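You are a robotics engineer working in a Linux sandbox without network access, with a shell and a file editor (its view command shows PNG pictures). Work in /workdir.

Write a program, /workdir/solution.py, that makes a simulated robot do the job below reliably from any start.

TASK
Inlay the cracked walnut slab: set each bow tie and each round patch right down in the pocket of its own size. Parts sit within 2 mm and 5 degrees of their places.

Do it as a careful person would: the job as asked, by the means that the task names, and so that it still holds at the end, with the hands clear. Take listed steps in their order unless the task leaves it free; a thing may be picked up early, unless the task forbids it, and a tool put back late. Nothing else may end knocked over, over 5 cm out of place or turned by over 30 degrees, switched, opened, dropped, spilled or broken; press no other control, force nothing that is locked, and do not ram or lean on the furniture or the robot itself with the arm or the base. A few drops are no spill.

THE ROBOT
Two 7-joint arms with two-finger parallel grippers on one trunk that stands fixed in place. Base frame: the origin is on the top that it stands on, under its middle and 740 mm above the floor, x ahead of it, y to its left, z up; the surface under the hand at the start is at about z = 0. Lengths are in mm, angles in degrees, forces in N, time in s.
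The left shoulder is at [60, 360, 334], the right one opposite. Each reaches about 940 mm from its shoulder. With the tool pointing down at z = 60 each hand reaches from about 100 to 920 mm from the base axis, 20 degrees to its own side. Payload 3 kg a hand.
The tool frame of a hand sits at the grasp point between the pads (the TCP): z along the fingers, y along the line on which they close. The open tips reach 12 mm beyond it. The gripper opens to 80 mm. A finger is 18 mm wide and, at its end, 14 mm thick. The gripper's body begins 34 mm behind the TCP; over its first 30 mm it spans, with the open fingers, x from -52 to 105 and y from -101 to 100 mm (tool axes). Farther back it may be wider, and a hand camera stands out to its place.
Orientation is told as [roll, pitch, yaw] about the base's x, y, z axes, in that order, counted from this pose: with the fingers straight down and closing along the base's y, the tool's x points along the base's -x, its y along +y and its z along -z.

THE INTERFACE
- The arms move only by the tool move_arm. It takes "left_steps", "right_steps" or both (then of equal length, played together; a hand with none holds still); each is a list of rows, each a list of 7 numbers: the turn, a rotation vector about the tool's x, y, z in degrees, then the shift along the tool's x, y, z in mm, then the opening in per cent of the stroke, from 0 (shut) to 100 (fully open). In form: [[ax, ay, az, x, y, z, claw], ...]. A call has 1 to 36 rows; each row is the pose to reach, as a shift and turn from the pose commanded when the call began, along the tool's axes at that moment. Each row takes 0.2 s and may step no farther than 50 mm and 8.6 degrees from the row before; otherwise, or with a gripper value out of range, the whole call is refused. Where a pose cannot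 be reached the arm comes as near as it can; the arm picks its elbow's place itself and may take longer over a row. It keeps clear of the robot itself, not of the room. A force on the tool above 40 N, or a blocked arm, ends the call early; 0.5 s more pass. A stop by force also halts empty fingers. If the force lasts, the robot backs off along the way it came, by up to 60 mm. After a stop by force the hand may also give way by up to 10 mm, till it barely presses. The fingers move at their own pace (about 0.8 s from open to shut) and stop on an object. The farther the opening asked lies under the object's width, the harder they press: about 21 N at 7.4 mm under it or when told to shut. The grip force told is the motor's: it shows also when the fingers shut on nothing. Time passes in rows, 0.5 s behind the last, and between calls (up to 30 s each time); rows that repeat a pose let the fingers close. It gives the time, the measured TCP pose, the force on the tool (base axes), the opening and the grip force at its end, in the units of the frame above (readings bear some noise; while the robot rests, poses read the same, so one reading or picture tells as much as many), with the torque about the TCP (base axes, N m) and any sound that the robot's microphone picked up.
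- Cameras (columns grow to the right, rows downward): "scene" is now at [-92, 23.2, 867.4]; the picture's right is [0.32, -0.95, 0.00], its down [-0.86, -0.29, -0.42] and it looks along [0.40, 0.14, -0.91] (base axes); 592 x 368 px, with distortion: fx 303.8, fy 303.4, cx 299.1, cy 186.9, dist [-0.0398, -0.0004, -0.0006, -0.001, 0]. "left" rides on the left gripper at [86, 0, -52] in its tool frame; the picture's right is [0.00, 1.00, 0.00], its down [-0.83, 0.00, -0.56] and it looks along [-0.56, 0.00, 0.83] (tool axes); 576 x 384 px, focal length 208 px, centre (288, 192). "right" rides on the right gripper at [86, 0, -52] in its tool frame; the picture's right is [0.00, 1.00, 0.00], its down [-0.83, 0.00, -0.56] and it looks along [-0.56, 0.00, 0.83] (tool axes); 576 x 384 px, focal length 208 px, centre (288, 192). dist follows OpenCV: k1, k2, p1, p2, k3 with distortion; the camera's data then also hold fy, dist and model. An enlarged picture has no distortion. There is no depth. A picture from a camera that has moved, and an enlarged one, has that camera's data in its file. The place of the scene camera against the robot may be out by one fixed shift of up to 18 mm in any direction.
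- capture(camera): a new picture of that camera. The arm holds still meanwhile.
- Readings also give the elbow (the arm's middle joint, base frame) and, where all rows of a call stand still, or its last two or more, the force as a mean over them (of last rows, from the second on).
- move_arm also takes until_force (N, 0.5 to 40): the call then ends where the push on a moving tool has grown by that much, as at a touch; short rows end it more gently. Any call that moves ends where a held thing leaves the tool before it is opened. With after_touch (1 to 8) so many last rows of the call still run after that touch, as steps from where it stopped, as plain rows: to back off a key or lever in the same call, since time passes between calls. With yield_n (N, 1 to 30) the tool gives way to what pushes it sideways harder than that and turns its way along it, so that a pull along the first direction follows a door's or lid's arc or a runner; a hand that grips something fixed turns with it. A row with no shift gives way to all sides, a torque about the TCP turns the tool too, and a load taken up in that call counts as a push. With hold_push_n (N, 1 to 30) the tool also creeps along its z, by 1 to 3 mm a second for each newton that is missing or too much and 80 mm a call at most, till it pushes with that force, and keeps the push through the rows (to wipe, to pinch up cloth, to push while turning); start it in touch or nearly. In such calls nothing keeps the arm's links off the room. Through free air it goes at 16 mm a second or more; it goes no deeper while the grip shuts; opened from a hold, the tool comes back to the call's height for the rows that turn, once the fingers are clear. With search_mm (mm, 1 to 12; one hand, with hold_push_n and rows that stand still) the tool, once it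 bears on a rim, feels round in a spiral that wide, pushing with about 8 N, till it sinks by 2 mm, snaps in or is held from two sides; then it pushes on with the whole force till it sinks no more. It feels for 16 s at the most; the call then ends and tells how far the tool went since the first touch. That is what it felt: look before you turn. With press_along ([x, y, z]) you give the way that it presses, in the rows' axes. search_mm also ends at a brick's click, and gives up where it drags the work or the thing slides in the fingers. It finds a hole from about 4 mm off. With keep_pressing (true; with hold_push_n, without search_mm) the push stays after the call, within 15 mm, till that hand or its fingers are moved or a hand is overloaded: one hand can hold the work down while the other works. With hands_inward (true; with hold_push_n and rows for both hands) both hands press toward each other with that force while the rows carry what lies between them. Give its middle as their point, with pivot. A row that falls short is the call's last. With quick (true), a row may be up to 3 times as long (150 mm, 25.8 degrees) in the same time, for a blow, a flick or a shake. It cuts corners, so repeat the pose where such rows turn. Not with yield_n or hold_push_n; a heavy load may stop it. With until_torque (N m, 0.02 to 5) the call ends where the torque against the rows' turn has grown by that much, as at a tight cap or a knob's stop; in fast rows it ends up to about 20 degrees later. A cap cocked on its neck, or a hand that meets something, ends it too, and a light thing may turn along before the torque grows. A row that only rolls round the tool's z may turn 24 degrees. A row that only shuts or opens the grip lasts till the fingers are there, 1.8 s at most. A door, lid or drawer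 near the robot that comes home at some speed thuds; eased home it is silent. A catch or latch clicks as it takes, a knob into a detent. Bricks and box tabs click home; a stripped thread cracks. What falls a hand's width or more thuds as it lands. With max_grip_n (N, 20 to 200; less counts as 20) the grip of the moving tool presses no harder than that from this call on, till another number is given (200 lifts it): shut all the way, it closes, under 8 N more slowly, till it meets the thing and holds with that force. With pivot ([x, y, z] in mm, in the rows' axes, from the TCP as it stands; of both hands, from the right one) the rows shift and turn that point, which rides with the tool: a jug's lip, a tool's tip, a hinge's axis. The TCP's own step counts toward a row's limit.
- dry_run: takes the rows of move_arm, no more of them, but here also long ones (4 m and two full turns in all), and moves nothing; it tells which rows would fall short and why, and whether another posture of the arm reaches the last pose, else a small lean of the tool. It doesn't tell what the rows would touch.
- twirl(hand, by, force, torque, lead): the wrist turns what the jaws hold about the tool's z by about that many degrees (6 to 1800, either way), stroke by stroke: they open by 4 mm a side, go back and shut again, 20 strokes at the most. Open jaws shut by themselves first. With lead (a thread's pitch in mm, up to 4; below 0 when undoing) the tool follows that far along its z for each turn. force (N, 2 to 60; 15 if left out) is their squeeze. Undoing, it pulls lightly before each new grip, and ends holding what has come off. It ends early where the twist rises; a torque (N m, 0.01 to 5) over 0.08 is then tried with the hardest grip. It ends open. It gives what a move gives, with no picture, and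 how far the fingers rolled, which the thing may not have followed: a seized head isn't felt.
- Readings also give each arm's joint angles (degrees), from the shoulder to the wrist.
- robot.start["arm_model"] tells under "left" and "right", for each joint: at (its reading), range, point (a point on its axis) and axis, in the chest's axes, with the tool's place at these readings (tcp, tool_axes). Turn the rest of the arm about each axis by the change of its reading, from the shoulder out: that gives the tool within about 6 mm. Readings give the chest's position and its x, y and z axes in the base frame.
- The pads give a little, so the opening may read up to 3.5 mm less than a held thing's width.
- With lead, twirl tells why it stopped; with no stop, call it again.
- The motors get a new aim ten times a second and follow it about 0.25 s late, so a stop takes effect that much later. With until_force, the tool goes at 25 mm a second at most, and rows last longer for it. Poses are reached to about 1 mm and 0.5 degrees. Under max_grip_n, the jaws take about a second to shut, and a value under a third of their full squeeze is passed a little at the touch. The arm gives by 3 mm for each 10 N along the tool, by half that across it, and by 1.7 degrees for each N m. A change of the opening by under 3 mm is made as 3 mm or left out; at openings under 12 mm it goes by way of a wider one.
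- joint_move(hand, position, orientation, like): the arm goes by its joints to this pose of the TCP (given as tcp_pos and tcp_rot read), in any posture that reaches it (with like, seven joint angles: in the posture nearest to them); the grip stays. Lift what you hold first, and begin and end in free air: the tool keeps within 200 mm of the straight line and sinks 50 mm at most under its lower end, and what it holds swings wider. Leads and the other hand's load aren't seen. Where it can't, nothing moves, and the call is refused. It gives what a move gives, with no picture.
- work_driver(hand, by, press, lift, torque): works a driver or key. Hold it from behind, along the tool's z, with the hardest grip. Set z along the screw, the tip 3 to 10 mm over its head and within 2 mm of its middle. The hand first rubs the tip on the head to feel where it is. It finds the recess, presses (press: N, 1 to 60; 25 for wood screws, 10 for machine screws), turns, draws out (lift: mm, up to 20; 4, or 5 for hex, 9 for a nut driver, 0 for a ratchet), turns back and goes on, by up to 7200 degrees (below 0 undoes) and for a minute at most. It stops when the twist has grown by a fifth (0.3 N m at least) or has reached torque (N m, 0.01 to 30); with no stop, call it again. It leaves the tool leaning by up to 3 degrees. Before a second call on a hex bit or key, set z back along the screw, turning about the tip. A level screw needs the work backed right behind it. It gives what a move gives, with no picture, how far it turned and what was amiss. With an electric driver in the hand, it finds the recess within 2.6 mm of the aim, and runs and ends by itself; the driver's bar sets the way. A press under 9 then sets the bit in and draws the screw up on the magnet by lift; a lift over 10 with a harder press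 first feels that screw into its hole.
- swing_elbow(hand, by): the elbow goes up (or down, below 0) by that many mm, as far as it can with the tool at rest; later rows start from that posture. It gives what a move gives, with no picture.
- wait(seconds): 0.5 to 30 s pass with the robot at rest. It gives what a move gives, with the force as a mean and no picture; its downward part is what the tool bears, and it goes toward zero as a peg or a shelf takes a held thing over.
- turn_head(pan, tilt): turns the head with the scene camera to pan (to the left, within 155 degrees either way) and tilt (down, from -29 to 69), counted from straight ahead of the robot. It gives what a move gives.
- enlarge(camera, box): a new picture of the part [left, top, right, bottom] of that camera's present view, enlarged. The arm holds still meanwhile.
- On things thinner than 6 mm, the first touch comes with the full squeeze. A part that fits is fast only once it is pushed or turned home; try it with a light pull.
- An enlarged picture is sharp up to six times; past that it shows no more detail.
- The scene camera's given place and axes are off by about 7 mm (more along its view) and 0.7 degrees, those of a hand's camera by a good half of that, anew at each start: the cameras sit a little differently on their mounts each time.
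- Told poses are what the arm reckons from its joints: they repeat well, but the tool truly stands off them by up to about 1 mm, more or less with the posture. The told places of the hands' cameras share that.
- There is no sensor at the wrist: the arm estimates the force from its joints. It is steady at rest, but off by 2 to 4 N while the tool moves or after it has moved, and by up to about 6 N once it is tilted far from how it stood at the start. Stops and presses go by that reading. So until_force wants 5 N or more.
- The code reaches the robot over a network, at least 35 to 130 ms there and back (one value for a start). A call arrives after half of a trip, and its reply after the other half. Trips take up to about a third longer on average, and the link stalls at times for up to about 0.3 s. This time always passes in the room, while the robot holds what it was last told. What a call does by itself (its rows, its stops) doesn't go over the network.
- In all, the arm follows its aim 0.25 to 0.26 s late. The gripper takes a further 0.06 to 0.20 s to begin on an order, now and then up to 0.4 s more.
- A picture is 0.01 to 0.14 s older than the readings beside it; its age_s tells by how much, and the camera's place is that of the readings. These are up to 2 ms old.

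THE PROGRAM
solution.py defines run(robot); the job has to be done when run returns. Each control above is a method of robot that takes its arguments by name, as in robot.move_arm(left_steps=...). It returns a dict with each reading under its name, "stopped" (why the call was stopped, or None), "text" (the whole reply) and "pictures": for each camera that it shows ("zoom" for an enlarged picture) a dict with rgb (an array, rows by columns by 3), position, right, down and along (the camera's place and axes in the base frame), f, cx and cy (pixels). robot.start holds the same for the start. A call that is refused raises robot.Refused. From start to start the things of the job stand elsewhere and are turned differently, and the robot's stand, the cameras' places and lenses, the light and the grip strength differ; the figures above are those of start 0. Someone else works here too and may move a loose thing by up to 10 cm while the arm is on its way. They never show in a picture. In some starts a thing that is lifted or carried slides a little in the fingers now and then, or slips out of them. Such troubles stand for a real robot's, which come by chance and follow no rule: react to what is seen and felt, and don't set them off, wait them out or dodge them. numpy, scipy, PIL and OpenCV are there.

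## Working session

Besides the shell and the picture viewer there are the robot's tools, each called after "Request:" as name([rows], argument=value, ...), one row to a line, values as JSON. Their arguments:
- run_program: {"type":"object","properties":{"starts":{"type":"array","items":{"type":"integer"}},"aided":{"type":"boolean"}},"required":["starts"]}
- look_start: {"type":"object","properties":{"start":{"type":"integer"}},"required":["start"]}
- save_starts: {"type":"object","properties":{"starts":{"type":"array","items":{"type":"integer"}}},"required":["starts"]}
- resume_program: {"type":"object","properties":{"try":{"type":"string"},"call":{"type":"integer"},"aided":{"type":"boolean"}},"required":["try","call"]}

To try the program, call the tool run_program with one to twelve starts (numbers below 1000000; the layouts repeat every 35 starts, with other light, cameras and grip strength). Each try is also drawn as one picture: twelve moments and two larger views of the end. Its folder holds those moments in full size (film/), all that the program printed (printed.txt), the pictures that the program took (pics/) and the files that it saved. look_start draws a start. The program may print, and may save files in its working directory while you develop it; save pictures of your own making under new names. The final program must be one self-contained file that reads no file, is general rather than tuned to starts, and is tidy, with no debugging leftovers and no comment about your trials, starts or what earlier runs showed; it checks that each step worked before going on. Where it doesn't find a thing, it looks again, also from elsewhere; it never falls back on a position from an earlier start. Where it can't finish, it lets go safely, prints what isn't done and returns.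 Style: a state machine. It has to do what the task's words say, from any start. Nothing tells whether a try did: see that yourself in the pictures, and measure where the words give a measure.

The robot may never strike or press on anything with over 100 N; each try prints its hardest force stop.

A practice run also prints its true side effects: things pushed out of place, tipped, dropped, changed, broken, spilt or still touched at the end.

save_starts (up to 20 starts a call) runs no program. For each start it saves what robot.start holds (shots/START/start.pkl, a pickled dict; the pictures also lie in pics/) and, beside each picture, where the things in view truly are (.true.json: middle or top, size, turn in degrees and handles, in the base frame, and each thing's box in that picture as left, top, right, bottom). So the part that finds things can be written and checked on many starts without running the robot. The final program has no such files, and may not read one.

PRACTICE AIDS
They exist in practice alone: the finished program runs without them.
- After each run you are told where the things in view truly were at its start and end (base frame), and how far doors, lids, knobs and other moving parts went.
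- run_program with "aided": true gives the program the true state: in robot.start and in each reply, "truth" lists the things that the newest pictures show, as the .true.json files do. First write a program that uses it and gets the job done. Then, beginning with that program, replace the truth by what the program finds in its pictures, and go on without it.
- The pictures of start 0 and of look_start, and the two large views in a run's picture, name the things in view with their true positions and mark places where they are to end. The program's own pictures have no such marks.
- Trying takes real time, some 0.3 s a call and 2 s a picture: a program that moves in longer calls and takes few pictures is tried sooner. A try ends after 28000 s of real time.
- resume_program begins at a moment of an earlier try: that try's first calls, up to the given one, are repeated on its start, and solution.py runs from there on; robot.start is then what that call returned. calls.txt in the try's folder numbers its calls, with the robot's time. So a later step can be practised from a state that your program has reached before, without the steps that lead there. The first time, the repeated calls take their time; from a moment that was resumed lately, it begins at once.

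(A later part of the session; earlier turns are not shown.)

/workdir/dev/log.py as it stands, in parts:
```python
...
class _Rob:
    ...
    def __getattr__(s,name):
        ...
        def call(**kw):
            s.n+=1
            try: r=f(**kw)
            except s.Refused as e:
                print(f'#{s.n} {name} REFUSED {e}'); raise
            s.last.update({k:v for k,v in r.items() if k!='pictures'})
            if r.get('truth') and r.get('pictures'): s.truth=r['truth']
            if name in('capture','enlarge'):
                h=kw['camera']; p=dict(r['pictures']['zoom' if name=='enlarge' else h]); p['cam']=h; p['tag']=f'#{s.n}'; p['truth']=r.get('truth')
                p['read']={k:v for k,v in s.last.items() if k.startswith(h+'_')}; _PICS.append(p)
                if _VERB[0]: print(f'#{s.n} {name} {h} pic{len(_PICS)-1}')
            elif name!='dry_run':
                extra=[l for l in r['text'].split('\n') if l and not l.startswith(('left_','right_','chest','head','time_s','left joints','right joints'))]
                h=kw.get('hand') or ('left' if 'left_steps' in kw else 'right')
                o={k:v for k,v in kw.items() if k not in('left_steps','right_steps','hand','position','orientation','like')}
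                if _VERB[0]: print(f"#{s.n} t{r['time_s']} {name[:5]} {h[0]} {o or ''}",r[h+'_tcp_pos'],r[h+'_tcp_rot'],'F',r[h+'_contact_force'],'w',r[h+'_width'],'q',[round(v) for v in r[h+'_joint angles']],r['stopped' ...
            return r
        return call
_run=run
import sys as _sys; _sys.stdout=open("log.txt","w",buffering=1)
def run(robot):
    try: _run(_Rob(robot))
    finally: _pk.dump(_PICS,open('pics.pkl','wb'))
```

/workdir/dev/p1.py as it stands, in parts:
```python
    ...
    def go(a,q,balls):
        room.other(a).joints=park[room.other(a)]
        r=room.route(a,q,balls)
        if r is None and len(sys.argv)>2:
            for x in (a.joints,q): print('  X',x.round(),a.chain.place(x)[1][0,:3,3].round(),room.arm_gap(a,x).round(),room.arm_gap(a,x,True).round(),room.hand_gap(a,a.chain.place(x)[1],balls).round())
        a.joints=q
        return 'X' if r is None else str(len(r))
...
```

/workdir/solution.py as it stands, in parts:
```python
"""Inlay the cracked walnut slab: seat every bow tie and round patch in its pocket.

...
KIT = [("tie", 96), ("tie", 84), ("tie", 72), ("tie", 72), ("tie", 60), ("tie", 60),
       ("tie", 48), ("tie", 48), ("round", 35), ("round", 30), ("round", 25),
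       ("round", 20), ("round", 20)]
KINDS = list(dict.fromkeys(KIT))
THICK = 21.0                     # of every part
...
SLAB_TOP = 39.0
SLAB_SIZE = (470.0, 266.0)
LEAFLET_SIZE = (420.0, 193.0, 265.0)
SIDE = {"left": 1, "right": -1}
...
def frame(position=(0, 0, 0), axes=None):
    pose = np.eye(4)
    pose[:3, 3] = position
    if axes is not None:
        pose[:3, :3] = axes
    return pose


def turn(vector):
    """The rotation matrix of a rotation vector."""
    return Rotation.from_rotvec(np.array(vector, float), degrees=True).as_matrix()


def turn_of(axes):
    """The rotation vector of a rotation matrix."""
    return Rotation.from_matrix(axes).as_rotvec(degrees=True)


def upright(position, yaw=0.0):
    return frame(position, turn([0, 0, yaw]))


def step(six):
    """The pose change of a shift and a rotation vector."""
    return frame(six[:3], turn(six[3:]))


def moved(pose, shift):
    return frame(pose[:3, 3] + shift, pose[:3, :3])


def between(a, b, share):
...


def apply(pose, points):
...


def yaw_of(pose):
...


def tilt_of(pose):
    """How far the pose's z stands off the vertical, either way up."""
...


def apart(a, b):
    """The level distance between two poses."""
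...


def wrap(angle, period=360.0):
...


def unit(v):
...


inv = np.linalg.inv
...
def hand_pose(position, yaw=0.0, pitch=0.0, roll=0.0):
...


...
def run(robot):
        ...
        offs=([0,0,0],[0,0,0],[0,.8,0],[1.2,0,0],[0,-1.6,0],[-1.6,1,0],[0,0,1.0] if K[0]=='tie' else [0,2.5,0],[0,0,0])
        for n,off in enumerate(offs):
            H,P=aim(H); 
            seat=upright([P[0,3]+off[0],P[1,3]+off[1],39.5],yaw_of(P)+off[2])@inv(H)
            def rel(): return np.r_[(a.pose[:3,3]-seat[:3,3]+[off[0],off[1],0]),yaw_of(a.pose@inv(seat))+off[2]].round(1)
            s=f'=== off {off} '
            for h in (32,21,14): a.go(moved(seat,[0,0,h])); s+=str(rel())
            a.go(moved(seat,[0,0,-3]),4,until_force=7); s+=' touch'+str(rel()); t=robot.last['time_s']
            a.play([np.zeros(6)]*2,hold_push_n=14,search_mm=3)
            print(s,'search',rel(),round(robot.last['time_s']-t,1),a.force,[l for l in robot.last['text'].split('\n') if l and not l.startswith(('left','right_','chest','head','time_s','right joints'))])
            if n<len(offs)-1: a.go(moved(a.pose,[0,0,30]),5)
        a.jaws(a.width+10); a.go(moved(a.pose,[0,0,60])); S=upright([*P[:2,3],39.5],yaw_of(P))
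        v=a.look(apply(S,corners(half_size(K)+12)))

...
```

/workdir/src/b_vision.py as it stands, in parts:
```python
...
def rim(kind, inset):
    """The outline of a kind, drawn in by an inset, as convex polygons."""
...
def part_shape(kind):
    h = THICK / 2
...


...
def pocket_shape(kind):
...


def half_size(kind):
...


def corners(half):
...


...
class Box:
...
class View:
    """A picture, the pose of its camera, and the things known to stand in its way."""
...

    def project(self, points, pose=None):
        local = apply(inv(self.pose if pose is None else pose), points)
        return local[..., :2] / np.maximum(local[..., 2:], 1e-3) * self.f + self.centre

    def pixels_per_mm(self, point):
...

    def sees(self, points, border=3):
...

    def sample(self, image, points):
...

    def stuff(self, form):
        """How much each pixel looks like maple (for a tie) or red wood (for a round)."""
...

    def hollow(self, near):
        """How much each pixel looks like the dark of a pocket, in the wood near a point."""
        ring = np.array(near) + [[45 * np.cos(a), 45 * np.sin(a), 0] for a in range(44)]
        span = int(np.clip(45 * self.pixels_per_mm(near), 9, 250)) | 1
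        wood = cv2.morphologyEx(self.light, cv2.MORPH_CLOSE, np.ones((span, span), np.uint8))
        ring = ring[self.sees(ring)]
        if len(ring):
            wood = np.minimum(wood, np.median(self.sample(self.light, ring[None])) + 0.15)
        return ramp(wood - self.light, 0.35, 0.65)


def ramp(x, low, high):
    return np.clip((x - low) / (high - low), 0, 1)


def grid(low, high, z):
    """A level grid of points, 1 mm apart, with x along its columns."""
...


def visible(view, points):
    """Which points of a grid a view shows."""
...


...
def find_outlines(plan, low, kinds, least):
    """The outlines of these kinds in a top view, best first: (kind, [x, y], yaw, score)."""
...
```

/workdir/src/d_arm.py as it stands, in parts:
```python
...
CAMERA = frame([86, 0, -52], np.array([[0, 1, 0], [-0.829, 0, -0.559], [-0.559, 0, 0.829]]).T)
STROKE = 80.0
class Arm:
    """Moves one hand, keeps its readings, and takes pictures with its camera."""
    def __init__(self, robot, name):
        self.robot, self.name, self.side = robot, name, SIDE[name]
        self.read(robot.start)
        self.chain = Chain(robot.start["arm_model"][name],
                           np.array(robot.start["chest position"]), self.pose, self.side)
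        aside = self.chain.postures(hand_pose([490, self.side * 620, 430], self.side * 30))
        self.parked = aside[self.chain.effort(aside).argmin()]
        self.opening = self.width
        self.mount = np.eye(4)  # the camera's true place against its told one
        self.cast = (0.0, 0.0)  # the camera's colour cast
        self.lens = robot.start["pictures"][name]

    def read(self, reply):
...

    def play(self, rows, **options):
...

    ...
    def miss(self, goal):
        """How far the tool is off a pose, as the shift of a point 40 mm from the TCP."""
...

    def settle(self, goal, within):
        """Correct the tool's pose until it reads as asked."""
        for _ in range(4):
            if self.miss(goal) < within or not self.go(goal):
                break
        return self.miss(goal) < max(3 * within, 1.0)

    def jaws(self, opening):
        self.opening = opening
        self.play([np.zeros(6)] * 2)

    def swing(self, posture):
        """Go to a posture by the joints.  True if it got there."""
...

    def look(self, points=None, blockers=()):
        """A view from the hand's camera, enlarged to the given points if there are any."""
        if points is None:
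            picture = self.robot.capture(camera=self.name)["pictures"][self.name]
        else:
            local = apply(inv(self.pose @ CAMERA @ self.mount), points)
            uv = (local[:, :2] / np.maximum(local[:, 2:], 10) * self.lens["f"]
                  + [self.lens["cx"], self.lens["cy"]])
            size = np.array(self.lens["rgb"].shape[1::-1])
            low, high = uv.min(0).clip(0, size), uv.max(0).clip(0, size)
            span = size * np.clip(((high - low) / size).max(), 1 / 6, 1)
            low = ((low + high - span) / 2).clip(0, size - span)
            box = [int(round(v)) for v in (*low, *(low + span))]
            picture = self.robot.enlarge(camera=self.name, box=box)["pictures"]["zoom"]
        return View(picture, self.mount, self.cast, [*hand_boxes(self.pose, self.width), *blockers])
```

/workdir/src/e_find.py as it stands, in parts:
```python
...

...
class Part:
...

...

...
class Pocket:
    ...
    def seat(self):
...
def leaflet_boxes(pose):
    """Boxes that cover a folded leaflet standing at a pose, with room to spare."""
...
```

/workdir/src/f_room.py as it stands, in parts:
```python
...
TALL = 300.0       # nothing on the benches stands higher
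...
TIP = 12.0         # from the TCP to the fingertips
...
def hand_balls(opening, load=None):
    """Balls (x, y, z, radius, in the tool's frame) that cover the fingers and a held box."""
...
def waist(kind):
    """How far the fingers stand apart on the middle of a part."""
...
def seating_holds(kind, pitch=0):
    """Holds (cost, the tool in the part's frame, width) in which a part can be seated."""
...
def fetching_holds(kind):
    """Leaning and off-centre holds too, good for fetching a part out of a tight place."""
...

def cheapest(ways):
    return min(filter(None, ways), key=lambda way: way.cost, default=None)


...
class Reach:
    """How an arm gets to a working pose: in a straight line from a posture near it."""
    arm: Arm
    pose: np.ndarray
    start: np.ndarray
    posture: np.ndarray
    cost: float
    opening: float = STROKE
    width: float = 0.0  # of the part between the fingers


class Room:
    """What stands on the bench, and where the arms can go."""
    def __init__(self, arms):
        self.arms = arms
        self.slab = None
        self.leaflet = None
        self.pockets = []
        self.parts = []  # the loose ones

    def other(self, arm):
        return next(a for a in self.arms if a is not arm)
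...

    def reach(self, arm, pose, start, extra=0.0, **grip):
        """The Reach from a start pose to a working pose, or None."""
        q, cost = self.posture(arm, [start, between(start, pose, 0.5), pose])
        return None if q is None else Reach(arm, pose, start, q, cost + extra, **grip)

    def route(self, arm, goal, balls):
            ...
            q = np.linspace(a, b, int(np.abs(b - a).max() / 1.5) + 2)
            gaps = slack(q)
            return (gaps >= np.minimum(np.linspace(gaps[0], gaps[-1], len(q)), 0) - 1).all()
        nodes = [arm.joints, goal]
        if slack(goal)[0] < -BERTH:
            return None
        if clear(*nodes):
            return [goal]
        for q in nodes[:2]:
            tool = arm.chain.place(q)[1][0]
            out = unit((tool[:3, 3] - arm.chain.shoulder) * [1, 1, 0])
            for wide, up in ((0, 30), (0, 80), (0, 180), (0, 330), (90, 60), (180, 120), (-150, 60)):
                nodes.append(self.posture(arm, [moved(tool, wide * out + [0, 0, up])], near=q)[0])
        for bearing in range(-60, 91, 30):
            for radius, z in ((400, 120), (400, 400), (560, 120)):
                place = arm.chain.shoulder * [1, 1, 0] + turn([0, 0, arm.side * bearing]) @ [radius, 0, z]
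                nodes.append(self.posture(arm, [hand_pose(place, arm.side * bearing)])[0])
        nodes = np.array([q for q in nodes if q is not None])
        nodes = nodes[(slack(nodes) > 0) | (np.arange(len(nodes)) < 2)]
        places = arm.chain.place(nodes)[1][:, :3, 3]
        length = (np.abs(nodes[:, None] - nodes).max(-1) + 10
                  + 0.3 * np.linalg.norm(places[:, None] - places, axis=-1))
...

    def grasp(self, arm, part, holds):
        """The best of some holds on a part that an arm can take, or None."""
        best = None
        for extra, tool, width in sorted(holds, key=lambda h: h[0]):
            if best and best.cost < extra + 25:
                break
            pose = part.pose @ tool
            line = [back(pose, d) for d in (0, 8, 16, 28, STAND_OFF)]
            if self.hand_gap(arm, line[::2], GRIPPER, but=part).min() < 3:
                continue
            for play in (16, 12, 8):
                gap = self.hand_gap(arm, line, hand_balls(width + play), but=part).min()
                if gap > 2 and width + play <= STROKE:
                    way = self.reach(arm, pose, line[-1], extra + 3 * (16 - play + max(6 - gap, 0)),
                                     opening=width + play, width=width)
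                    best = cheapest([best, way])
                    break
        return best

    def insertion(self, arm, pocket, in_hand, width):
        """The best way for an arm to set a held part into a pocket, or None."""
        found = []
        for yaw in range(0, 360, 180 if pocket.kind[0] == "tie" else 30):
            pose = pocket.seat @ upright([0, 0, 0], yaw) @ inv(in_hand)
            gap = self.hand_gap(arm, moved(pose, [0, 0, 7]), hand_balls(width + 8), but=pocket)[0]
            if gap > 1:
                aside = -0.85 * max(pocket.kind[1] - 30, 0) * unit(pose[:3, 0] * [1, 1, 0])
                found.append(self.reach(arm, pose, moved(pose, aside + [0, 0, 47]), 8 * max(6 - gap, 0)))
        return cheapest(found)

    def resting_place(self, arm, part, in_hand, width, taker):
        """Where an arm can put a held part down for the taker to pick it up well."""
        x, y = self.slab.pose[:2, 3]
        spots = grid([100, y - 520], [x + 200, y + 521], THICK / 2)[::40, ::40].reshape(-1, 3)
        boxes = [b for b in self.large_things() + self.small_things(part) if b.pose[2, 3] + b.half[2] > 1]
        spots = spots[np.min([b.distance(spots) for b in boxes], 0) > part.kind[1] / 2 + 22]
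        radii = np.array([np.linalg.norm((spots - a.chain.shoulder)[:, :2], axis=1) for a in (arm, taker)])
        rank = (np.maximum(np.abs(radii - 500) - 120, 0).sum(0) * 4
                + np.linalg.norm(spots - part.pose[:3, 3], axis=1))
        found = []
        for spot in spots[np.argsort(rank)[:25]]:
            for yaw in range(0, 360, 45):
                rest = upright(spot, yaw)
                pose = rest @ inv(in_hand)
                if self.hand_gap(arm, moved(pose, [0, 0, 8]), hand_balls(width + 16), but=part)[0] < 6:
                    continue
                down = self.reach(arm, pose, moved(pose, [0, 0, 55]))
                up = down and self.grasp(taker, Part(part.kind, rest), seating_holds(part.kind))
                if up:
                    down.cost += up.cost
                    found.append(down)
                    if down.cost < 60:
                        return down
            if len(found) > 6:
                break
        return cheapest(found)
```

```bash
cd /workdir && python3 - <<'E'
s=open('src/f_room.py').read()
a=s.index("        for q in nodes[:2]:"); b=s.index("        for bearing in")
s=s[:a]+'''        shifts = [[0, 0, z] for z in (30, 80, 180, 330)]
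        shifts += [turn([0, 0, bearing]) @ [120, 0, 50] for bearing in range(0, 360, 60)]
        for q, shift in product(nodes[:2], shifts):
            nodes.append(self.posture(arm, [moved(arm.chain.place(q)[1][0], shift)], near=q)[0])
'''+s[b:]
open('src/f_room.py','w').write(s)

s=open('src/b_vision.py').read()
a=s.index("    def hollow(self"); b=s.index("def ramp(")
s=s[:a]+'''    def walnut(self):
        red, yellow = self.hue[..., 0], self.hue[..., 1]
        return ramp(red, 0.06, 0.12) * ramp(red - 0.45 * yellow, -0.02, 0.03)

    def paper(self):
        grey = ramp(-np.abs(self.hue).max(-1), -0.25, -0.15)
        return grey * ramp(self.light - np.percentile(self.light, 15), 0.6, 0.9)


'''+s[b:]
open('src/b_vision.py','w').write(s)

s=open('src/e_find.py').read()
s+='''def top_view(views, mask_of, points):
    """A mask over a grid of points, as all the views that show a point agree on it."""
    plan = np.full(points.shape[:2], np.inf)
    for view in views:
        plan = np.where(visible(view, points), np.minimum(plan, view.sample(mask_of(view), points)), plan)
    return np.where(np.isfinite(plan), plan, 0)


def find_slab(views):
    """The box of the slab, or None."""
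    low = np.array([50, -650])
    plan = np.uint8(top_view(views, View.walnut, grid(low, [700, 650], SLAB_TOP)) > 0.5)
    plan = cv2.morphologyEx(plan, cv2.MORPH_CLOSE, np.ones((9, 9)))
    plan = cv2.morphologyEx(plan, cv2.MORPH_OPEN, np.ones((35, 35)))
    for outline in cv2.findContours(plan, cv2.RETR_EXTERNAL, cv2.CHAIN_APPROX_SIMPLE)[0]:
        middle, size, yaw = cv2.minAreaRect(outline)
        if np.abs(np.sort(size)[::-1] - SLAB_SIZE).max() < 45:
            pose = upright([*(low + middle), SLAB_TOP / 2], yaw + 90 * (size[0] < size[1]))
            return Box(pose, np.array([*SLAB_SIZE, SLAB_TOP]) / 2)
    return None


def find_leaflet(view, slab):
    """The pose of the leaflet, from the line where its paper meets the bench, or None."""
    x, y = slab.pose[:2, 3]
    points = grid([x + SLAB_SIZE[1] / 2, y - 480], [x + WORK_AREA[0], y + 480], 0)
    paper = cv2.morphologyEx(np.uint8(top_view([view], View.paper, points) > 0.5),
                             cv2.MORPH_OPEN, np.ones((7, 3)))
    rows = np.flatnonzero(paper.any(1))
    front = points[rows, paper[rows].argmax(1)]
    foot, best = front[:0], 0
    for yaw in np.arange(-35, 35, 0.5):
        depth = front @ turn([0, 0, yaw])[:, 0]
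        near = np.abs(depth[::8, None] - depth) < 2.5
        if near.sum(1).max(initial=0) > len(foot):
            foot, best = front[near[near.sum(1).argmax()]], yaw
    if len(foot) < 0.7 * LEAFLET_SIZE[0]:
        return None
    axes = turn([0, 0, best])
    ends = np.percentile(foot @ axes[:, 1], [0.5, 99.5])
    if abs(ends[1] - ends[0] - LEAFLET_SIZE[0]) > 25:
        return None
    return upright(axes @ [np.mean(foot @ axes[:, 0]) + LEAFLET_SIZE[1] / 2, ends.mean(), 0], best + 90)


def fit_pocket(view, kind, guess, stretch=1e-4):
    spin = 3 if kind[0] == "tie" else 0
    return fit_shape(view, -view.light / 0.7, pocket_shape(kind), guess, [3, 3, 0.3, 0, 0, spin],
                     stretch=stretch)


def find_pockets(view, slab):
    """The empty pockets that a view shows whole."""
    outline = apply(slab.pose, corners(slab.half))
    low = np.round(outline.min(0)[:2])
    points = grid(low, outline.max(0)[:2], SLAB_TOP)
    light = np.uint8(view.sample(view.light, points) * 40)
    dark = (cv2.medianBlur(light, 81).astype(float) - light) / 40
    plan = ramp(dark, 0.2, 0.55) * visible(view, points) * (slab.distance(points - [0, 0, 20]) < -8)
    pockets = []
    for kind, place, yaw, _ in find_outlines(plan, low, KINDS, 0.5):
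        fit = fit_pocket(view, kind, upright([*place, SLAB_TOP], yaw), stretch=0.04)
        if fit.seen > 0.9 and fit.agree > 0.5:
            pockets.append(Pocket(kind, fit.pose))
    return pockets


def calibrate(views, sightings, pockets):
    """The camera's mount and the pockets' places that make several views agree.

    sightings holds the pockets found in each view.  Also gives the median misfit in mm.
    """
    pairs = []
    for view, found in zip(views, sightings):
        for seen, (i, pocket) in product(found, enumerate(pockets)):
            if seen.kind == pocket.kind and apart(seen.pose, pocket.pose) < 22:
                pairs.append((view, i, view.project(seen.pose[:3, 3])))
    start = np.array([p.pose[:3, 3] for p in pockets])

    def places(x):
        return start + np.c_[x[6:].reshape(-1, 2), np.zeros(len(start))]

    def misfit(x):
        at, mount = places(x), step(x[:6])
        return np.concatenate([(view.project(at[i], view.told @ mount) - uv) / view.pixels_per_mm(at[i])
                               for view, i, uv in pairs])
    doubt = np.r_[6, 6, 8, 0.6, 0.6, 0.6, np.full(2 * len(start), 15)] / 0.3
    x = least_squares(lambda x: np.r_[misfit(x), x / doubt], np.zeros(len(doubt)),
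                      loss="soft_l1", f_scale=0.3).x
    return step(x[:6]), places(x), np.median(np.abs(misfit(x)))


def fit_part(view, mask, kind, guess, reach=4.0):
    """Fit a part that rests on a level face."""
    spin = 4 if kind[0] == "tie" else 0
    return fit_shape(view, mask, part_shape(kind), guess, [3, 3, 0.3, 0, 0, spin], reach, stretch=0.004)


def find_parts(view, low, high, slab):
    """The loose parts in an area, on the bench or on the slab."""
    low = np.round(low)
    floor = grid(low, high, SLAB_TOP / 2)
    floor[..., 2] = SLAB_TOP * (slab.distance(floor) < -3)
    foot, top = floor + [0, 0, 3], floor + [0, 0, THICK - 3]
    shown = visible(view, top)
    parts = []
    for form in ("tie", "round"):
        mask, kinds = view.stuff(form), [k for k in KINDS if k[0] == form]
        plan = np.minimum(view.sample(mask, foot), view.sample(mask, top)) * shown
        for kind, place, yaw, _ in find_outlines(plan, low, kinds, 0.5):
            column, row = np.int32(place - low)
            guess = upright(floor[row, column] + [0, 0, THICK / 2], yaw)
            fits = {k: fit_part(view, mask, k, guess) for k in kinds if abs(k[1] - kind[1]) <= 12}
            kind, fit = max(fits.items(), key=lambda item: item[1].agree)
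            if fit.seen > 0.6 and fit.agree > 0.5:
                parts.append(Part(kind, fit.pose))
    return parts


'''
open('src/e_find.py','w').write(s)
E
cat > src/g_job.py <<'E'
# ------------------------------------------------------------------ the job

class State(Enum):
    RISE = auto()
    FIND_SLAB = auto()
    MAP_POCKETS = auto()
    CALIBRATE = auto()
    SURVEY = auto()
    CHOOSE = auto()
    APPROACH = auto()
    PICK = auto()
    SET_DOWN = auto()
    CARRY = auto()
    AIM = auto()
    INSERT = auto()
    PRESS = auto()
    RECOVER = auto()
    INSPECT = auto()
    FINISH = auto()


UP = np.array([0.0, 0.0, 1.0])
MOST_FAILURES = 10  # for one pocket
MOST_SURVEYS = 4    # for one missing part
MOST_STATES = 900


def facing(target, distance, yaw, pitch):
    """The tool's pose in which its camera looks at a target from a distance."""
    tool = hand_pose([0, 0, 0], yaw, pitch)
    camera = tool @ CAMERA
    return moved(tool, np.array(target) - distance * camera[:3, 2] - camera[:3, 3])


def area(low, high, z):
    return [[x, y, z] for x in (low[0], high[0]) for y in (low[1], high[1])]


def name_of(kind):
    return f"{kind[1]} mm " + ("bow tie" if kind[0] == "tie" else "round patch")


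class Job:
    """The state machine.  Each state's method does its step and names the next state."""

    def __init__(self, robot):
        self.arms = [Arm(robot, name) for name in SIDE]
        self.room = Room(self.arms)
        self.arm = None      # the one at work
        self.pocket = None   # the one being filled
        self.part = None     # the one meant for it
        self.way = None      # the Reach under way
        self.taker = None    # the arm that is to take the part over, if it needs a new grip
        self.in_hand = None  # the held part's pose in the tool's frame
        self.goal = None     # the tool's pose with that part seated
        self.surveys = 0
        self.inspections = 0

    def run(self):
        state = State.RISE
        for _ in range(MOST_STATES):
            if state is State.FINISH:
                break
            state = getattr(self, state.name.lower())()
        self.finish()

    # -------------------------------------------------------------- getting about

    def holding(self):
        return self.in_hand is not None and self.arm.width > self.way.width - 6

    def travel(self, arm, posture):
        """Take an arm to a posture, with the other one parked.  True if it got there."""
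        other = self.room.other(arm)
        if posture is not arm.parked and np.abs(other.joints - other.parked).max() > 15:
            self.travel(other, other.parked)
        loaded = arm is self.arm and self.in_hand is not None
        load = Box(self.in_hand, half_size(self.part.kind)) if loaded else None
        for _ in range(3):
            route = self.room.route(arm, posture, hand_balls(arm.width, load))
            if route is None:
                return False
            if arm.follow(route, 90 if loaded else 260):
                return True
            arm.rest()
            if loaded and not self.holding():
                return False
            arm.go(moved(arm.pose, 25 * UP), until_force=15)
        return False

    def hidden_by(self):
        """What may stand between a camera and a loose part."""
        seated = [Box(p.seat, half_size(p.kind) + 2) for p in self.room.pockets if p.filled]
        return seated + (self.room.leaflet or [])

    def view_from(self, arm, pose, points=None):
        """A view with the empty hand at a pose, or None if it can't go there."""
        posture = self.room.posture(arm, [pose])[0]
        if posture is None or not self.travel(arm, posture):
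            return None
        if arm.opening < STROKE:
            arm.jaws(STROKE)
        return arm.look(points, self.hidden_by())

    def overview(self, arm, shift=(0, 0, 0)):
        """A view of the whole slab from above."""
        slab = self.room.slab
        pose = hand_pose(slab.pose[:3, 3] * [1, 1, 0] + [40, 0, 335] + shift, 0, 22)
        return self.view_from(arm, pose, apply(slab.pose, corners(slab.half * [1.04, 0.9, 1])[1::2]))

    def note_parts(self, view, low, high):
        """Bring the list of loose parts up to date within an area."""
        found = find_parts(view, low, high, self.room.slab)

        def stays(part):
            place = part.pose[:3, 3]
            inside = (place[:2] > np.add(low, 55)).all() and (place[:2] < np.subtract(high, 55)).all()
            shown = inside and view.sees(apply(part.pose, corners(half_size(part.kind)))).all()
            return not shown and all(apart(part.pose, new.pose) > 15 for new in found)
        self.room.parts = [p for p in self.room.parts if stays(p)] + found

    def look_around(self, arm, place):
        """Look from above for loose parts near a place."""
        low, high = place[:2] - 170, place[:2] + 170
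        outward = yaw_of(frame(axes=np.tile(place - arm.chain.shoulder, (3, 1)).T))
        poses = [facing([*place[:2], 0], distance, outward + yaw, pitch)
                 for distance, yaw, pitch in product((290, 380), (0, 45, -45), (30, 45))]
        for pose in sorted(poses, key=lambda p: self.room.posture(arm, [p])[1] // 60)[:3]:
            view = self.view_from(arm, pose, area(low, high, 0))
            if view:
                self.note_parts(view, low, high)
                return

    def setback(self, why, state):
        """Count a failure against the pocket in hand and go on to a state that mends it."""
        print(f"{name_of(self.pocket.kind)}: {why}")
        self.pocket.failures += 1
        return state

    # -------------------------------------------------------------- learning the scene

    def rise(self):
        for arm in self.arms:
            arm.go(moved(arm.pose, max(TALL + 70 - arm.pose[2, 3], 0) * UP), 45)
        for arm in self.arms:
            self.travel(arm, arm.parked)
        return State.FIND_SLAB

    def find_slab(self):
        for x, y, pitch in ((380, 200, 25), (430, 100, 30), (370, 280, 10)):
            views = []
            for arm in self.arms:
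                view = self.view_from(arm, hand_pose([x, arm.side * y, TALL + 50], 0, pitch))
                if view:
                    arm.cast = arm.cast + view.balance()
                    views.append(view)
            self.room.slab = find_slab(views)
            if self.room.slab:
                return State.MAP_POCKETS
        print("The slab is not in sight.")
        return State.FINISH

    def map_pockets(self):
        for shift, arm in product(((0, 0, 0), (30, 50, 0), (-20, -50, 0)), self.arms[::-1]):
            view = self.overview(arm, shift)
            found = find_pockets(view, self.room.slab) if view else []
            if len(found) > len(self.room.pockets):
                self.room.pockets = sorted(found, key=lambda p: KINDS.index(p.kind))
            if [p.kind for p in self.room.pockets] == KIT:
                break
        if len(self.room.pockets) < 4:
            print("The pockets are not in sight.")
            return State.FINISH
        return State.CALIBRATE

    def calibrate(self):
        """Find how each camera sits on its hand, from the pockets seen from several sides."""
        slab, pockets = self.room.slab, self.room.pockets
        x, y = slab.pose[:2, 3]
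        for arm in self.arms[::-1]:
            views = [self.overview(arm)]
            middle = np.array([x - 20, np.clip(arm.side * 10, y - 110, y + 110), SLAB_TOP])
            for distance in (250, 330):
                for aside, yaw, pitch in ((-80, 0, 30), (0, -65, 22), (0, 0, 5), (0, 65, 22), (80, 0, 30)):
                    target = middle + [0, aside, 0]
                    views.append(self.view_from(arm, facing(target, distance, yaw, pitch),
                                                area(target - [80, 130, 0], target + [120, 130, 0], SLAB_TOP)))
                views = list(filter(None, views))
                for _ in range(2):
                    sightings = [find_pockets(view, slab) for view in views]
                    arm.mount, places, misfit = calibrate(views, sightings, pockets)
                    for view in views:
                        view.pose = view.told @ arm.mount
                    for pocket, place in zip(pockets, places):
                        pocket.pose = frame(place, pocket.pose[:3, :3])
                if misfit < 0.4 and sum(len(s) > 2 for s in sightings) >= 5:
                    break
            else:
                print(f"The {arm.name} camera's views don't agree.")
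                return State.FINISH
            self.room.slab = find_slab(views[:1]) or slab
        return State.SURVEY

    def survey(self):
        """Look over the whole bench, each time from other places."""
        room = self.room
        x, y = room.slab.pose[:2, 3]
        ahead, aside = ((0, 0), (40, 90), (-10, -90), (80, 30))[self.surveys % 4]
        self.surveys += 1
        middle = self.arms[int(y > 0)]
        strips = [(middle, y - 250, y + 250), (self.arms[0], y + 130, y + WORK_AREA[1]),
                  (self.arms[1], y - WORK_AREA[1], y - 130)]
        for arm, y0, y1 in sorted(strips, key=lambda strip: strip[0] is not middle):
            for hand_x, pitch, x0, x1 in ((x + 100, 12, 260, x + 330), (350, 30, -20, 380)):
                pose = hand_pose([hand_x + ahead, (y0 + y1) / 2 + aside, TALL + 40], 0, pitch)
                view = self.view_from(arm, pose, area((x0, y0), (x1, y1), 0))
                if view and not room.leaflet:
                    leaflet = find_leaflet(arm.look(), room.slab)
                    room.leaflet = None if leaflet is None else leaflet_boxes(leaflet)
                    view.blockers += room.leaflet or []
                if view:
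                    self.note_parts(view, (x0, y0), (x1, y1))
        if not room.leaflet and self.surveys < MOST_SURVEYS:
            return State.SURVEY
        return State.CHOOSE

    # -------------------------------------------------------------- fetching a part

    def choose(self):
        """Take the next empty pocket, and decide which arm fetches which part for it."""
        room = self.room
        self.pocket = next((p for p in room.pockets if not p.filled and p.failures < MOST_FAILURES), None)
        if self.pocket is None:
            return State.INSPECT
        kind = self.pocket.kind
        parts = [p for p in room.parts if p.kind == kind]
        if not parts and self.surveys < MOST_SURVEYS:
            return State.SURVEY
        direct, insertions = [], []
        for pitch in (0, 15, -15) if kind[0] == "round" else (0,):
            holds = seating_holds(kind, pitch)
            for arm in self.arms:
                insertion = room.insertion(arm, self.pocket, inv(holds[0][1]), waist(kind))
                if insertion:
                    insertion.cost += holds[0][0]
                    insertions.append((insertion, pitch))
                    direct += [room.grasp(arm, part, holds, insertion.cost) for part in parts]
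            if any(direct):
                break
        self.way, self.taker = cheapest(direct), None
        if not self.way and insertions:
            insertion, pitch = min(insertions, key=lambda i: i[0].cost)
            self.taker = (insertion.arm, seating_holds(kind, pitch))
            self.way = cheapest(room.grasp(arm, part, fetching_holds(kind))
                                for arm in self.arms for part in parts)
        if not self.way:
            self.pocket.failures = MOST_FAILURES
            self.surveys = 1
            return self.setback("out of reach" if parts else "not found", State.CHOOSE)
        self.arm, self.part = self.way.arm, self.way.part
        return State.APPROACH

    def approach(self):
        """Hover over the part and make sure that it still lies there."""
        arm, way, part = self.arm, self.way, self.part
        if not self.travel(arm, way.posture):
            self.room.failed.append(way)
            return self.setback("no way to it", State.CHOOSE)
        arm.jaws(way.opening)
        view = arm.look(apply(part.pose, corners(half_size(part.kind) + 12)), self.hidden_by())
        fit = fit_part(view, view.stuff(part.kind[0]), part.kind, part.pose, reach=6)
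        if fit.seen < 0.3 or fit.agree < 0.6:
            self.room.parts.remove(part)
            self.look_around(arm, part.pose[:3, 3])
            return self.setback("no longer where it was", State.CHOOSE)
        correction = fit.pose @ inv(part.pose)
        shift = apart(fit.pose, part.pose)
        part.pose = fit.pose
        if shift > 4:
            return State.CHOOSE
        way.pose, way.start = correction @ way.pose, correction @ way.start
        return State.PICK

    def pick(self):
        arm, way, part = self.arm, self.way, self.part
        arm.go(between(way.start, way.pose, 0.4), until_force=10)
        if not arm.stopped:
            arm.go(way.pose, until_force=10)
        gripped = False
        if arm.miss(way.pose) < 3:
            arm.jaws(0)
            gripped = abs(arm.width - way.width) < 5
        if not gripped:
            arm.jaws(way.opening)
            arm.go(way.start)
            self.room.failed.append(way)
            return self.setback("no grip on it", State.CHOOSE)
        self.in_hand = squared(inv(arm.pose) @ part.pose, part.kind)
        self.room.parts.remove(part)
        arm.go(way.start, 15)
        if not self.holding() or not self.measure_in_hand(wide=True):
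            return State.RECOVER if not self.holding() else State.SET_DOWN
        return State.SET_DOWN if self.taker else State.CARRY

    def measure_in_hand(self, wide=False):
        """See how the part sits between the fingers.  True if it was seen well."""
        arm, kind = self.arm, self.part.kind
        guess = arm.pose @ self.in_hand
        view = arm.look(apply(guess, corners(half_size(kind) + 9)))
        mask = view.stuff(kind[0])
        slack = [3, 2, 3, 3, 6, 3 if kind[0] == "tie" else 0]
        for lean, reach in ((0, 4), (0, 9), (-15, 6), (15, 6)):
            start = arm.pose @ step([0, 0, 0, 0, lean, 0]) @ self.in_hand
            fit = fit_shape(view, mask, part_shape(kind), start, slack, reach)
            if fit.seen > 0.25 and fit.agree > 0.65:
                self.in_hand = inv(arm.pose) @ fit.pose
                return True
        return False

    def set_down(self):
        """Put the held part on a free spot of the bench, to be gripped anew."""
        arm, width = self.arm, self.way.width
        self.part.pose = arm.pose @ self.in_hand
        taker = self.taker or (arm, seating_holds(self.part.kind))
        for _ in range(4):
            way = self.room.resting_place(arm, self.part, self.in_hand, width, *taker)
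            if way is None or self.travel(arm, way.posture):
                break
            if not self.holding():
                return State.RECOVER
            self.room.failed.append(way)
        else:
            way = None
        if way is None:
            return State.FINISH
        rest = way.pose @ self.in_hand
        self.measure_in_hand()
        down = rest @ inv(self.in_hand)
        if arm.go(moved(down, 12 * UP)):
            arm.go(moved(down, -4 * UP), 3, until_force=6)
        arm.rest()
        if not self.holding():
            return State.RECOVER
        self.in_hand = None
        arm.jaws(min(width + 16, STROKE))
        arm.go(way.start)
        self.room.parts.append(Part(self.part.kind, rest))
        self.pocket.failures += 1
        return State.CHOOSE

    def recover(self):
        """The part has left the fingers: see where it lies."""
        self.in_hand = None
        self.look_around(self.arm, self.arm.pose[:3, 3])
        return self.setback("slipped out of the fingers", State.CHOOSE)

    # -------------------------------------------------------------- seating it

    def carry(self):
        way = self.room.insertion(self.arm, self.pocket, self.in_hand, self.way.width)
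        if way is None:
            return self.setback("this grip doesn't reach the pocket", State.SET_DOWN)
        self.way = way
        if self.travel(self.arm, way.posture):
            return State.AIM
        if not self.holding():
            return State.RECOVER
        self.room.failed.append(way)
        return self.setback("no way to the pocket", State.SET_DOWN)

    def aim(self):
        """See the held part and its pocket from the same place."""
        arm, pocket, kind = self.arm, self.pocket, self.pocket.kind
        seen = self.measure_in_hand()
        if not self.holding():
            return State.RECOVER
        tips = apply(inv(self.in_hand), hand_balls(arm.width)[:, :3])[:, 2].min() + THICK / 2
        if not seen or tips < 6:
            return self.setback("sits badly in the fingers", State.SET_DOWN)
        held = arm.pose @ self.in_hand
        view = arm.look(apply(pocket.pose, corners(half_size(kind) * [1, 1, 0] + [9, 9, 0])),
                        [Box(held, half_size(kind) + 1), *self.hidden_by()])
        fit = fit_pocket(view, kind, pocket.pose)
        if fit.seen < 0.25 or fit.agree < 0.55:
            return self.setback("its pocket is not in sight", State.SET_DOWN)
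        pocket.pose = upright([*fit.pose[:2, 3], SLAB_TOP], yaw_of(fit.pose))
        spin = yaw_of(held) - yaw_of(pocket.pose)
        if kind[0] == "tie":
            spin -= wrap(spin, 180)
        self.goal = pocket.seat @ upright([0, 0, 0], spin) @ inv(self.in_hand)
        return State.INSERT

    def insert(self):
        """Lower the part until it touches, and feel it into the pocket if it bears on the rim."""
        arm, goal = self.arm, self.goal

        def height():
            return arm.pose[2, 3] - goal[2, 3]
        if arm.go(moved(goal, 30 * UP)) and arm.go(moved(goal, 18 * UP)):
            arm.go(moved(goal, -3 * UP), 4, until_force=7)
            if self.holding() and height() < 15 and apart(arm.pose, goal) < 3:
                arm.push(14, **({"search_mm": 3.5} if height() > 4 else {}))
        arm.rest()
        if not self.holding():
            return State.RECOVER
        if height() < 5.5 and apart(arm.pose, goal) < 4:
            return State.PRESS
        arm.go(moved(arm.pose, 30 * UP), 10)
        again = State.SET_DOWN if self.pocket.failures % 3 == 2 else State.CARRY
        return self.setback("didn't go in", again if self.holding() else State.RECOVER)

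    def press(self):
        """Let go, press the part home with the shut fingertips, and feel how high it stands."""
        arm, pocket = self.arm, self.pocket
        self.in_hand = None
        arm.jaws(arm.width + 10)
        arm.go(moved(arm.pose, 26 * UP), 13)
        arm.jaws(0)
        tips = apply(frame(axes=arm.pose[:3, :3]), hand_balls(0)[:, :3])
        lowest = tips[tips[:, 2] < tips[:, 2].min() + 2].mean(0)
        touch = frame(pocket.seat[:3, 3] + THICK / 2 * UP - lowest, arm.pose[:3, :3])
        arm.go(moved(touch, -4 * UP), 3, until_force=8)
        felt = bool(arm.stopped)
        arm.push(18 if felt else 5)
        proud = arm.pose[2, 3] - touch[2, 3]
        arm.go(moved(arm.pose, 32 * UP))
        if felt and abs(proud) < 1.8:
            pocket.filled, self.surveys = True, 1
            return State.CHOOSE
        self.look_around(arm, pocket.pose[:3, 3])
        return self.setback(f"stands {proud:.1f} mm off its seat", State.CHOOSE)

    # -------------------------------------------------------------- the end

    def inspect(self):
        """Look over the slab, and take up again any pocket that turns out to be empty."""
        self.inspections += 1
        view = self.overview(self.arm or self.arms[0])
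        if view is None or self.inspections > 2:
            return State.FINISH
        view.blockers = []
        for pocket in self.room.pockets:
            top = apply(pocket.seat, [[[x * pocket.kind[1], 0, THICK / 2] for x in (-0.35, -0.2, 0.2, 0.35)]])
            if pocket.filled and view.sample(view.stuff(pocket.kind[0]), top).mean() < 0.4:
                pocket.filled = False
        if any(not p.filled and p.failures < MOST_FAILURES for p in self.room.pockets):
            return State.SURVEY
        return State.FINISH

    def finish(self):
        """Let go of anything still held, clear the hands away, and say what isn't done."""
        if self.in_hand is not None:
            arm, self.in_hand = self.arm, None
            arm.go(moved(arm.pose, (TIP - arm.pose[2, 3]) * UP), 5, until_force=6)
            arm.jaws(min(arm.width + 14, STROKE))
            arm.go(moved(arm.pose, 60 * UP))
        for arm in self.arms:
            self.travel(arm, arm.parked)
        open_kinds = list(KIT)
        for pocket in self.room.pockets:
            if pocket.filled and pocket.kind in open_kinds:
                open_kinds.remove(pocket.kind)
        print("Not seated: " + ", ".join(map(name_of, open_kinds)) if open_kinds else "All parts are seated.")


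def run(robot):
    Job(robot).run()
E
python3 - <<'E'
s=open('/workdir/src/d_arm.py').read()
a=s.index("    def settle("); b=s.index("    def jaws(")
s=s[:a]+'''    def push(self, force, **options):
        """Press straight down with a force."""
        down = -self.pose[2, :3]
        self.play([np.zeros(6)] * 3, hold_push_n=force, press_along=down.tolist(), **options)

    def rest(self):
        self.read(self.robot.wait(seconds=0.6))

'''+s[b:]
s=s.replace('''    def look(self''','''    def follow(self, route, stride):
        """Go through postures in hops of at most stride mm.  True if it got to the last."""
        for goal in route:
            line = np.linspace(self.joints, goal, 9)
            length = np.linalg.norm(np.diff(self.chain.place(line)[1][:, :3, 3], axis=0), axis=1).sum()
            hops = int(max(length / stride, np.abs(goal - self.joints).max() / 60)) + 1
            for posture in np.linspace(self.joints, goal, hops + 1)[1:]:
                if not self.swing(posture) or np.abs(self.joints - posture).max() > 25:
                    return False
        return True

    def look(self''')
s=s.replace("self.cast = (0.0, 0.0)  #","self.cast = np.zeros(2)  #")
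open('/workdir/src/d_arm.py','w').write(s)
s=open('/workdir/src/b_vision.py').read()
s=s.replace('''    def project(self''','''    def balance(self):
        """Make the dark bench grey, and give the change of hue that this took."""
        cast = np.median(self.hue[self.light < np.percentile(self.light, 30)], 0)
        self.hue -= cast
        return cast

    def project(self''')
open('/workdir/src/b_vision.py','w').write(s)
s=open('/workdir/src/f_room.py').read()
s=s.replace('''    opening: float = STROKE
    width: float = 0.0  # of the part between the fingers
''','''    width: float  # of the part between the fingers
    opening: float = STROKE
    part: Part = None
''')
s=s.replace('''        self.parts = []  # the loose ones
''','''        self.parts = []   # the loose ones
        self.failed = []  # Reaches that didn't work
''')
s=s.replace('''    def reach(self, arm, pose, start, extra=0.0, **grip):
        """The Reach from a start pose to a working pose, or None."""
        q, cost = self.posture(arm, [start, between(start, pose, 0.5), pose])
        return None if q is None else Reach(arm, pose, start, q, cost + extra, **grip)
''','''    def reach(self, arm, pose, start, extra, *grip):
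        """The Reach from a start pose to a working pose, or None."""
        alike = sum(way.arm is arm and apart(way.pose, pose) < 12
                    and np.linalg.norm(turn_of(way.pose[:3, :3].T @ pose[:3, :3])) < 12
                    for way in self.failed)
        q, cost = self.posture(arm, [start, between(start, pose, 0.5), pose])
        if q is None or alike > 2:
            return None
        return Reach(arm, pose, start, q, cost + extra + 80 * alike, *grip)
''')
s=s.replace("def grasp(self, arm, part, holds):","def grasp(self, arm, part, holds, later=0.0):").replace("if best and best.cost < extra + 25:","if best and best.cost < later + extra + 25:")
s=s.replace('''                    way = self.reach(arm, pose, line[-1], extra + 3 * (16 - play + max(6 - gap, 0)),
                                     opening=width + play, width=width)
                    best = cheapest([best, way])
''','''                    cost = later + extra + 3 * (16 - play + max(6 - gap, 0))
                    best = cheapest([best, self.reach(arm, pose, line[-1], cost, width, width + play, part)])
''')
s=s.replace("aside + [0, 0, 47]), 8 * max(6 - gap, 0)))","aside + [0, 0, 47]),\n                                        8 * max(6 - gap, 0), width))")
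s=s.replace("width, taker):","width, taker, holds):").replace("seating_holds(part.kind))","holds)").replace("moved(pose, [0, 0, 55]))","moved(pose, [0, 0, 55]), 0, width)")
s=s.replace('''def cheapest(''','''def squared(in_hand, kind):
    """A part's pose in the tool's frame once the shutting fingers have lined it up."""
    across = in_hand[1, :3] * [1, 1, 0]
    if kind[0] == "tie":
        across = across * (np.abs(across) == np.abs(across).max())
    across = in_hand[:3, :3] @ unit(across)
    axes = turn(np.degrees(np.cross(across, [0, 1, 0]))) @ in_hand[:3, :3]
    return frame(in_hand[:3, 3] * [1, 0, 1], axes)


def cheapest(''')
open('/workdir/src/f_room.py','w').write(s)
s=open('/workdir/dev/log.py').read()
s=s.replace("_run=run\n",'''_run=run
def _wrap(name):
    f=getattr(Job,name)
    def g(self):
        t=_tm.process_time(); print(f'== {name.upper()}',self.pocket.kind if self.pocket else ''); r=f(self)
        R=self.room; P=lambda T:np.r_[T[:3,3],yaw_of(T)].round(1).tolist()
        if name=='find_slab' and R.slab: print('  slab',P(R.slab.pose),'cast',[a.cast.round(2) for a in self.arms])
        if name in('map_pockets','calibrate'): print('  pockets',[(p.kind[1],P(p.pose)) for p in R.pockets],'slab',P(R.slab.pose),[np.r_[a.mount[:3,3],turn_of(a.mount[:3,:3])].round(2).tolist() for a in self.arms])
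        if name in('survey','recover'): print('  parts',len(R.parts),sorted([(p.kind[1],P(p.pose)) for p in R.parts])[::-1],'leaflet',R.leaflet and P(R.leaflet[0].pose))
        if name=='choose' and r is State.APPROACH: print('  way',self.arm.name,P(self.way.pose),'tilt',round(tilt_of(self.way.pose)),'cost',round(self.way.cost),'w',self.way.width,self.way.opening,'taker',self.taker and self.taker[0].name)
        if name in('pick','aim') and self.in_hand is not None: print('  inhand',self.in_hand[:3,3].round(1),self.in_hand[:3,2].round(3))
        if name=='aim' and r is State.INSERT: print('  pocket',P(self.pocket.pose),'goal',P(self.goal))
        if _tm.process_time()-t>3: print('  cpu',round(_tm.process_time()-t,1))
        _STATE.append((name,len(_PICS),_cp(self)))
        return r
    setattr(Job,name,g)
_STATE=[]
def _cp(j): return dict(mount={a.name:a.mount for a in j.arms},cast={a.name:a.cast for a in j.arms},slab=j.room.slab and j.room.slab.pose,leaflet=j.room.leaflet and j.room.leaflet[0].pose,pockets=[(p.kind,p.pose,p.filled) for p in j.room.pockets],parts=[(p.kind,p.pose) for p in j.room.parts],in_hand=j.in_hand)
for _s in State: _wrap(_s.name.lower())
_fs=fit_shape
def fit_shape(*a,**k):
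    f=_fs(*a,**k); c=_sys._getframe(1).f_code.co_name; c2=_sys._getframe(2).f_code.co_name
    if c=='measure_in_hand' or c2 in('aim','approach'): print(f'  fit {c}',f.pose[:3,3].round(1),round(yaw_of(f.pose),1),'seen',round(f.seen,2),'agree',round(f.agree,2),'scale',round(f.scale,3))
    return f
_cal=calibrate
def calibrate(v,s,p):
    r=_cal(v,s,p); print('  calib',[len(x) for x in s],'misfit',round(r[2],3),np.r_[r[0][:3,3],turn_of(r[0][:3,:3])].round(2)); return r
''').replace("finally: _pk.dump(_PICS,open('pics.pkl','wb'))","finally: _pk.dump(_PICS,open('pics.pkl','wb')); _pk.dump(_STATE,open('state.pkl','wb'))")
s=s.replace("r['stopped'] or '',extra or '')","[e[:110] for e in extra] or r['stopped'] or '')")
open('/workdir/dev/log.py','w').write(s)
E
cat > dev/build.sh <<'E'
#!/bin/bash
# dev/build.sh [dev] : concatenate src/ into solution.py; with "dev" the logging wrapper is appended
cd /workdir; cat src/[a-g]_*.py > solution.py
[ "$1" = dev ] && cat dev/log.py $2 >> solution.py
python3 -m py_compile solution.py && wc -l solution.py
E
chmod +x dev/build.sh; dev/build.sh dev
```

```text
1571 solution.py
```

Request:
run_program(starts=[4])

```text
start 4: the program ran to its end; ended at 1149 s after 852 calls; force stops 0; side effects: none; picture: runs/013_start4/film.png
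truly, at the start (base frame, mm): maple bow tie middle [313.0, -355.0, 11.0], turned -84.0 degrees; maple bow tie middle [218.0, 293.0, 11.0], turned -75.0 degrees; maple bow tie middle [379.0, 295.0, 11.0], turned -94.0 degrees; maple bow tie middle [440.0, -404.0, 11.0], turned -83.0 degrees; maple bow tie middle [147.0, -246.0, 11.0], turned -93.0 degrees; maple bow tie middle [516.0, 304.0, 11.0], turned -76.0 degrees; maple bow tie middle [286.0, 284.0, 11.0], turned -93.0 degrees; maple bow tie middle [387.0, -359.0, 11.0], turned -84.0 degrees; round red patch middle [328.0, 345.0, 11.0], turned -93.0 degrees; round red patch middle [299.0, -477.0, 11.0], turned 139.0 degrees; round red patch middle [434.0, -324.0, 11.0], turned 24.0 degrees; round red patch middle [466.0, 308.0, 11.0], turned 66.0 degrees; round red patch middle [249.0, 386.0, 11.0], turned -24.0 degrees; leaflet middle [659.0, 35.0, 133.0], turned -88.0 degrees; cracked walnut slab middle [360.0, -40.0, 21.0], turned -90.0 degrees
truly, at the end (base frame, mm):
```

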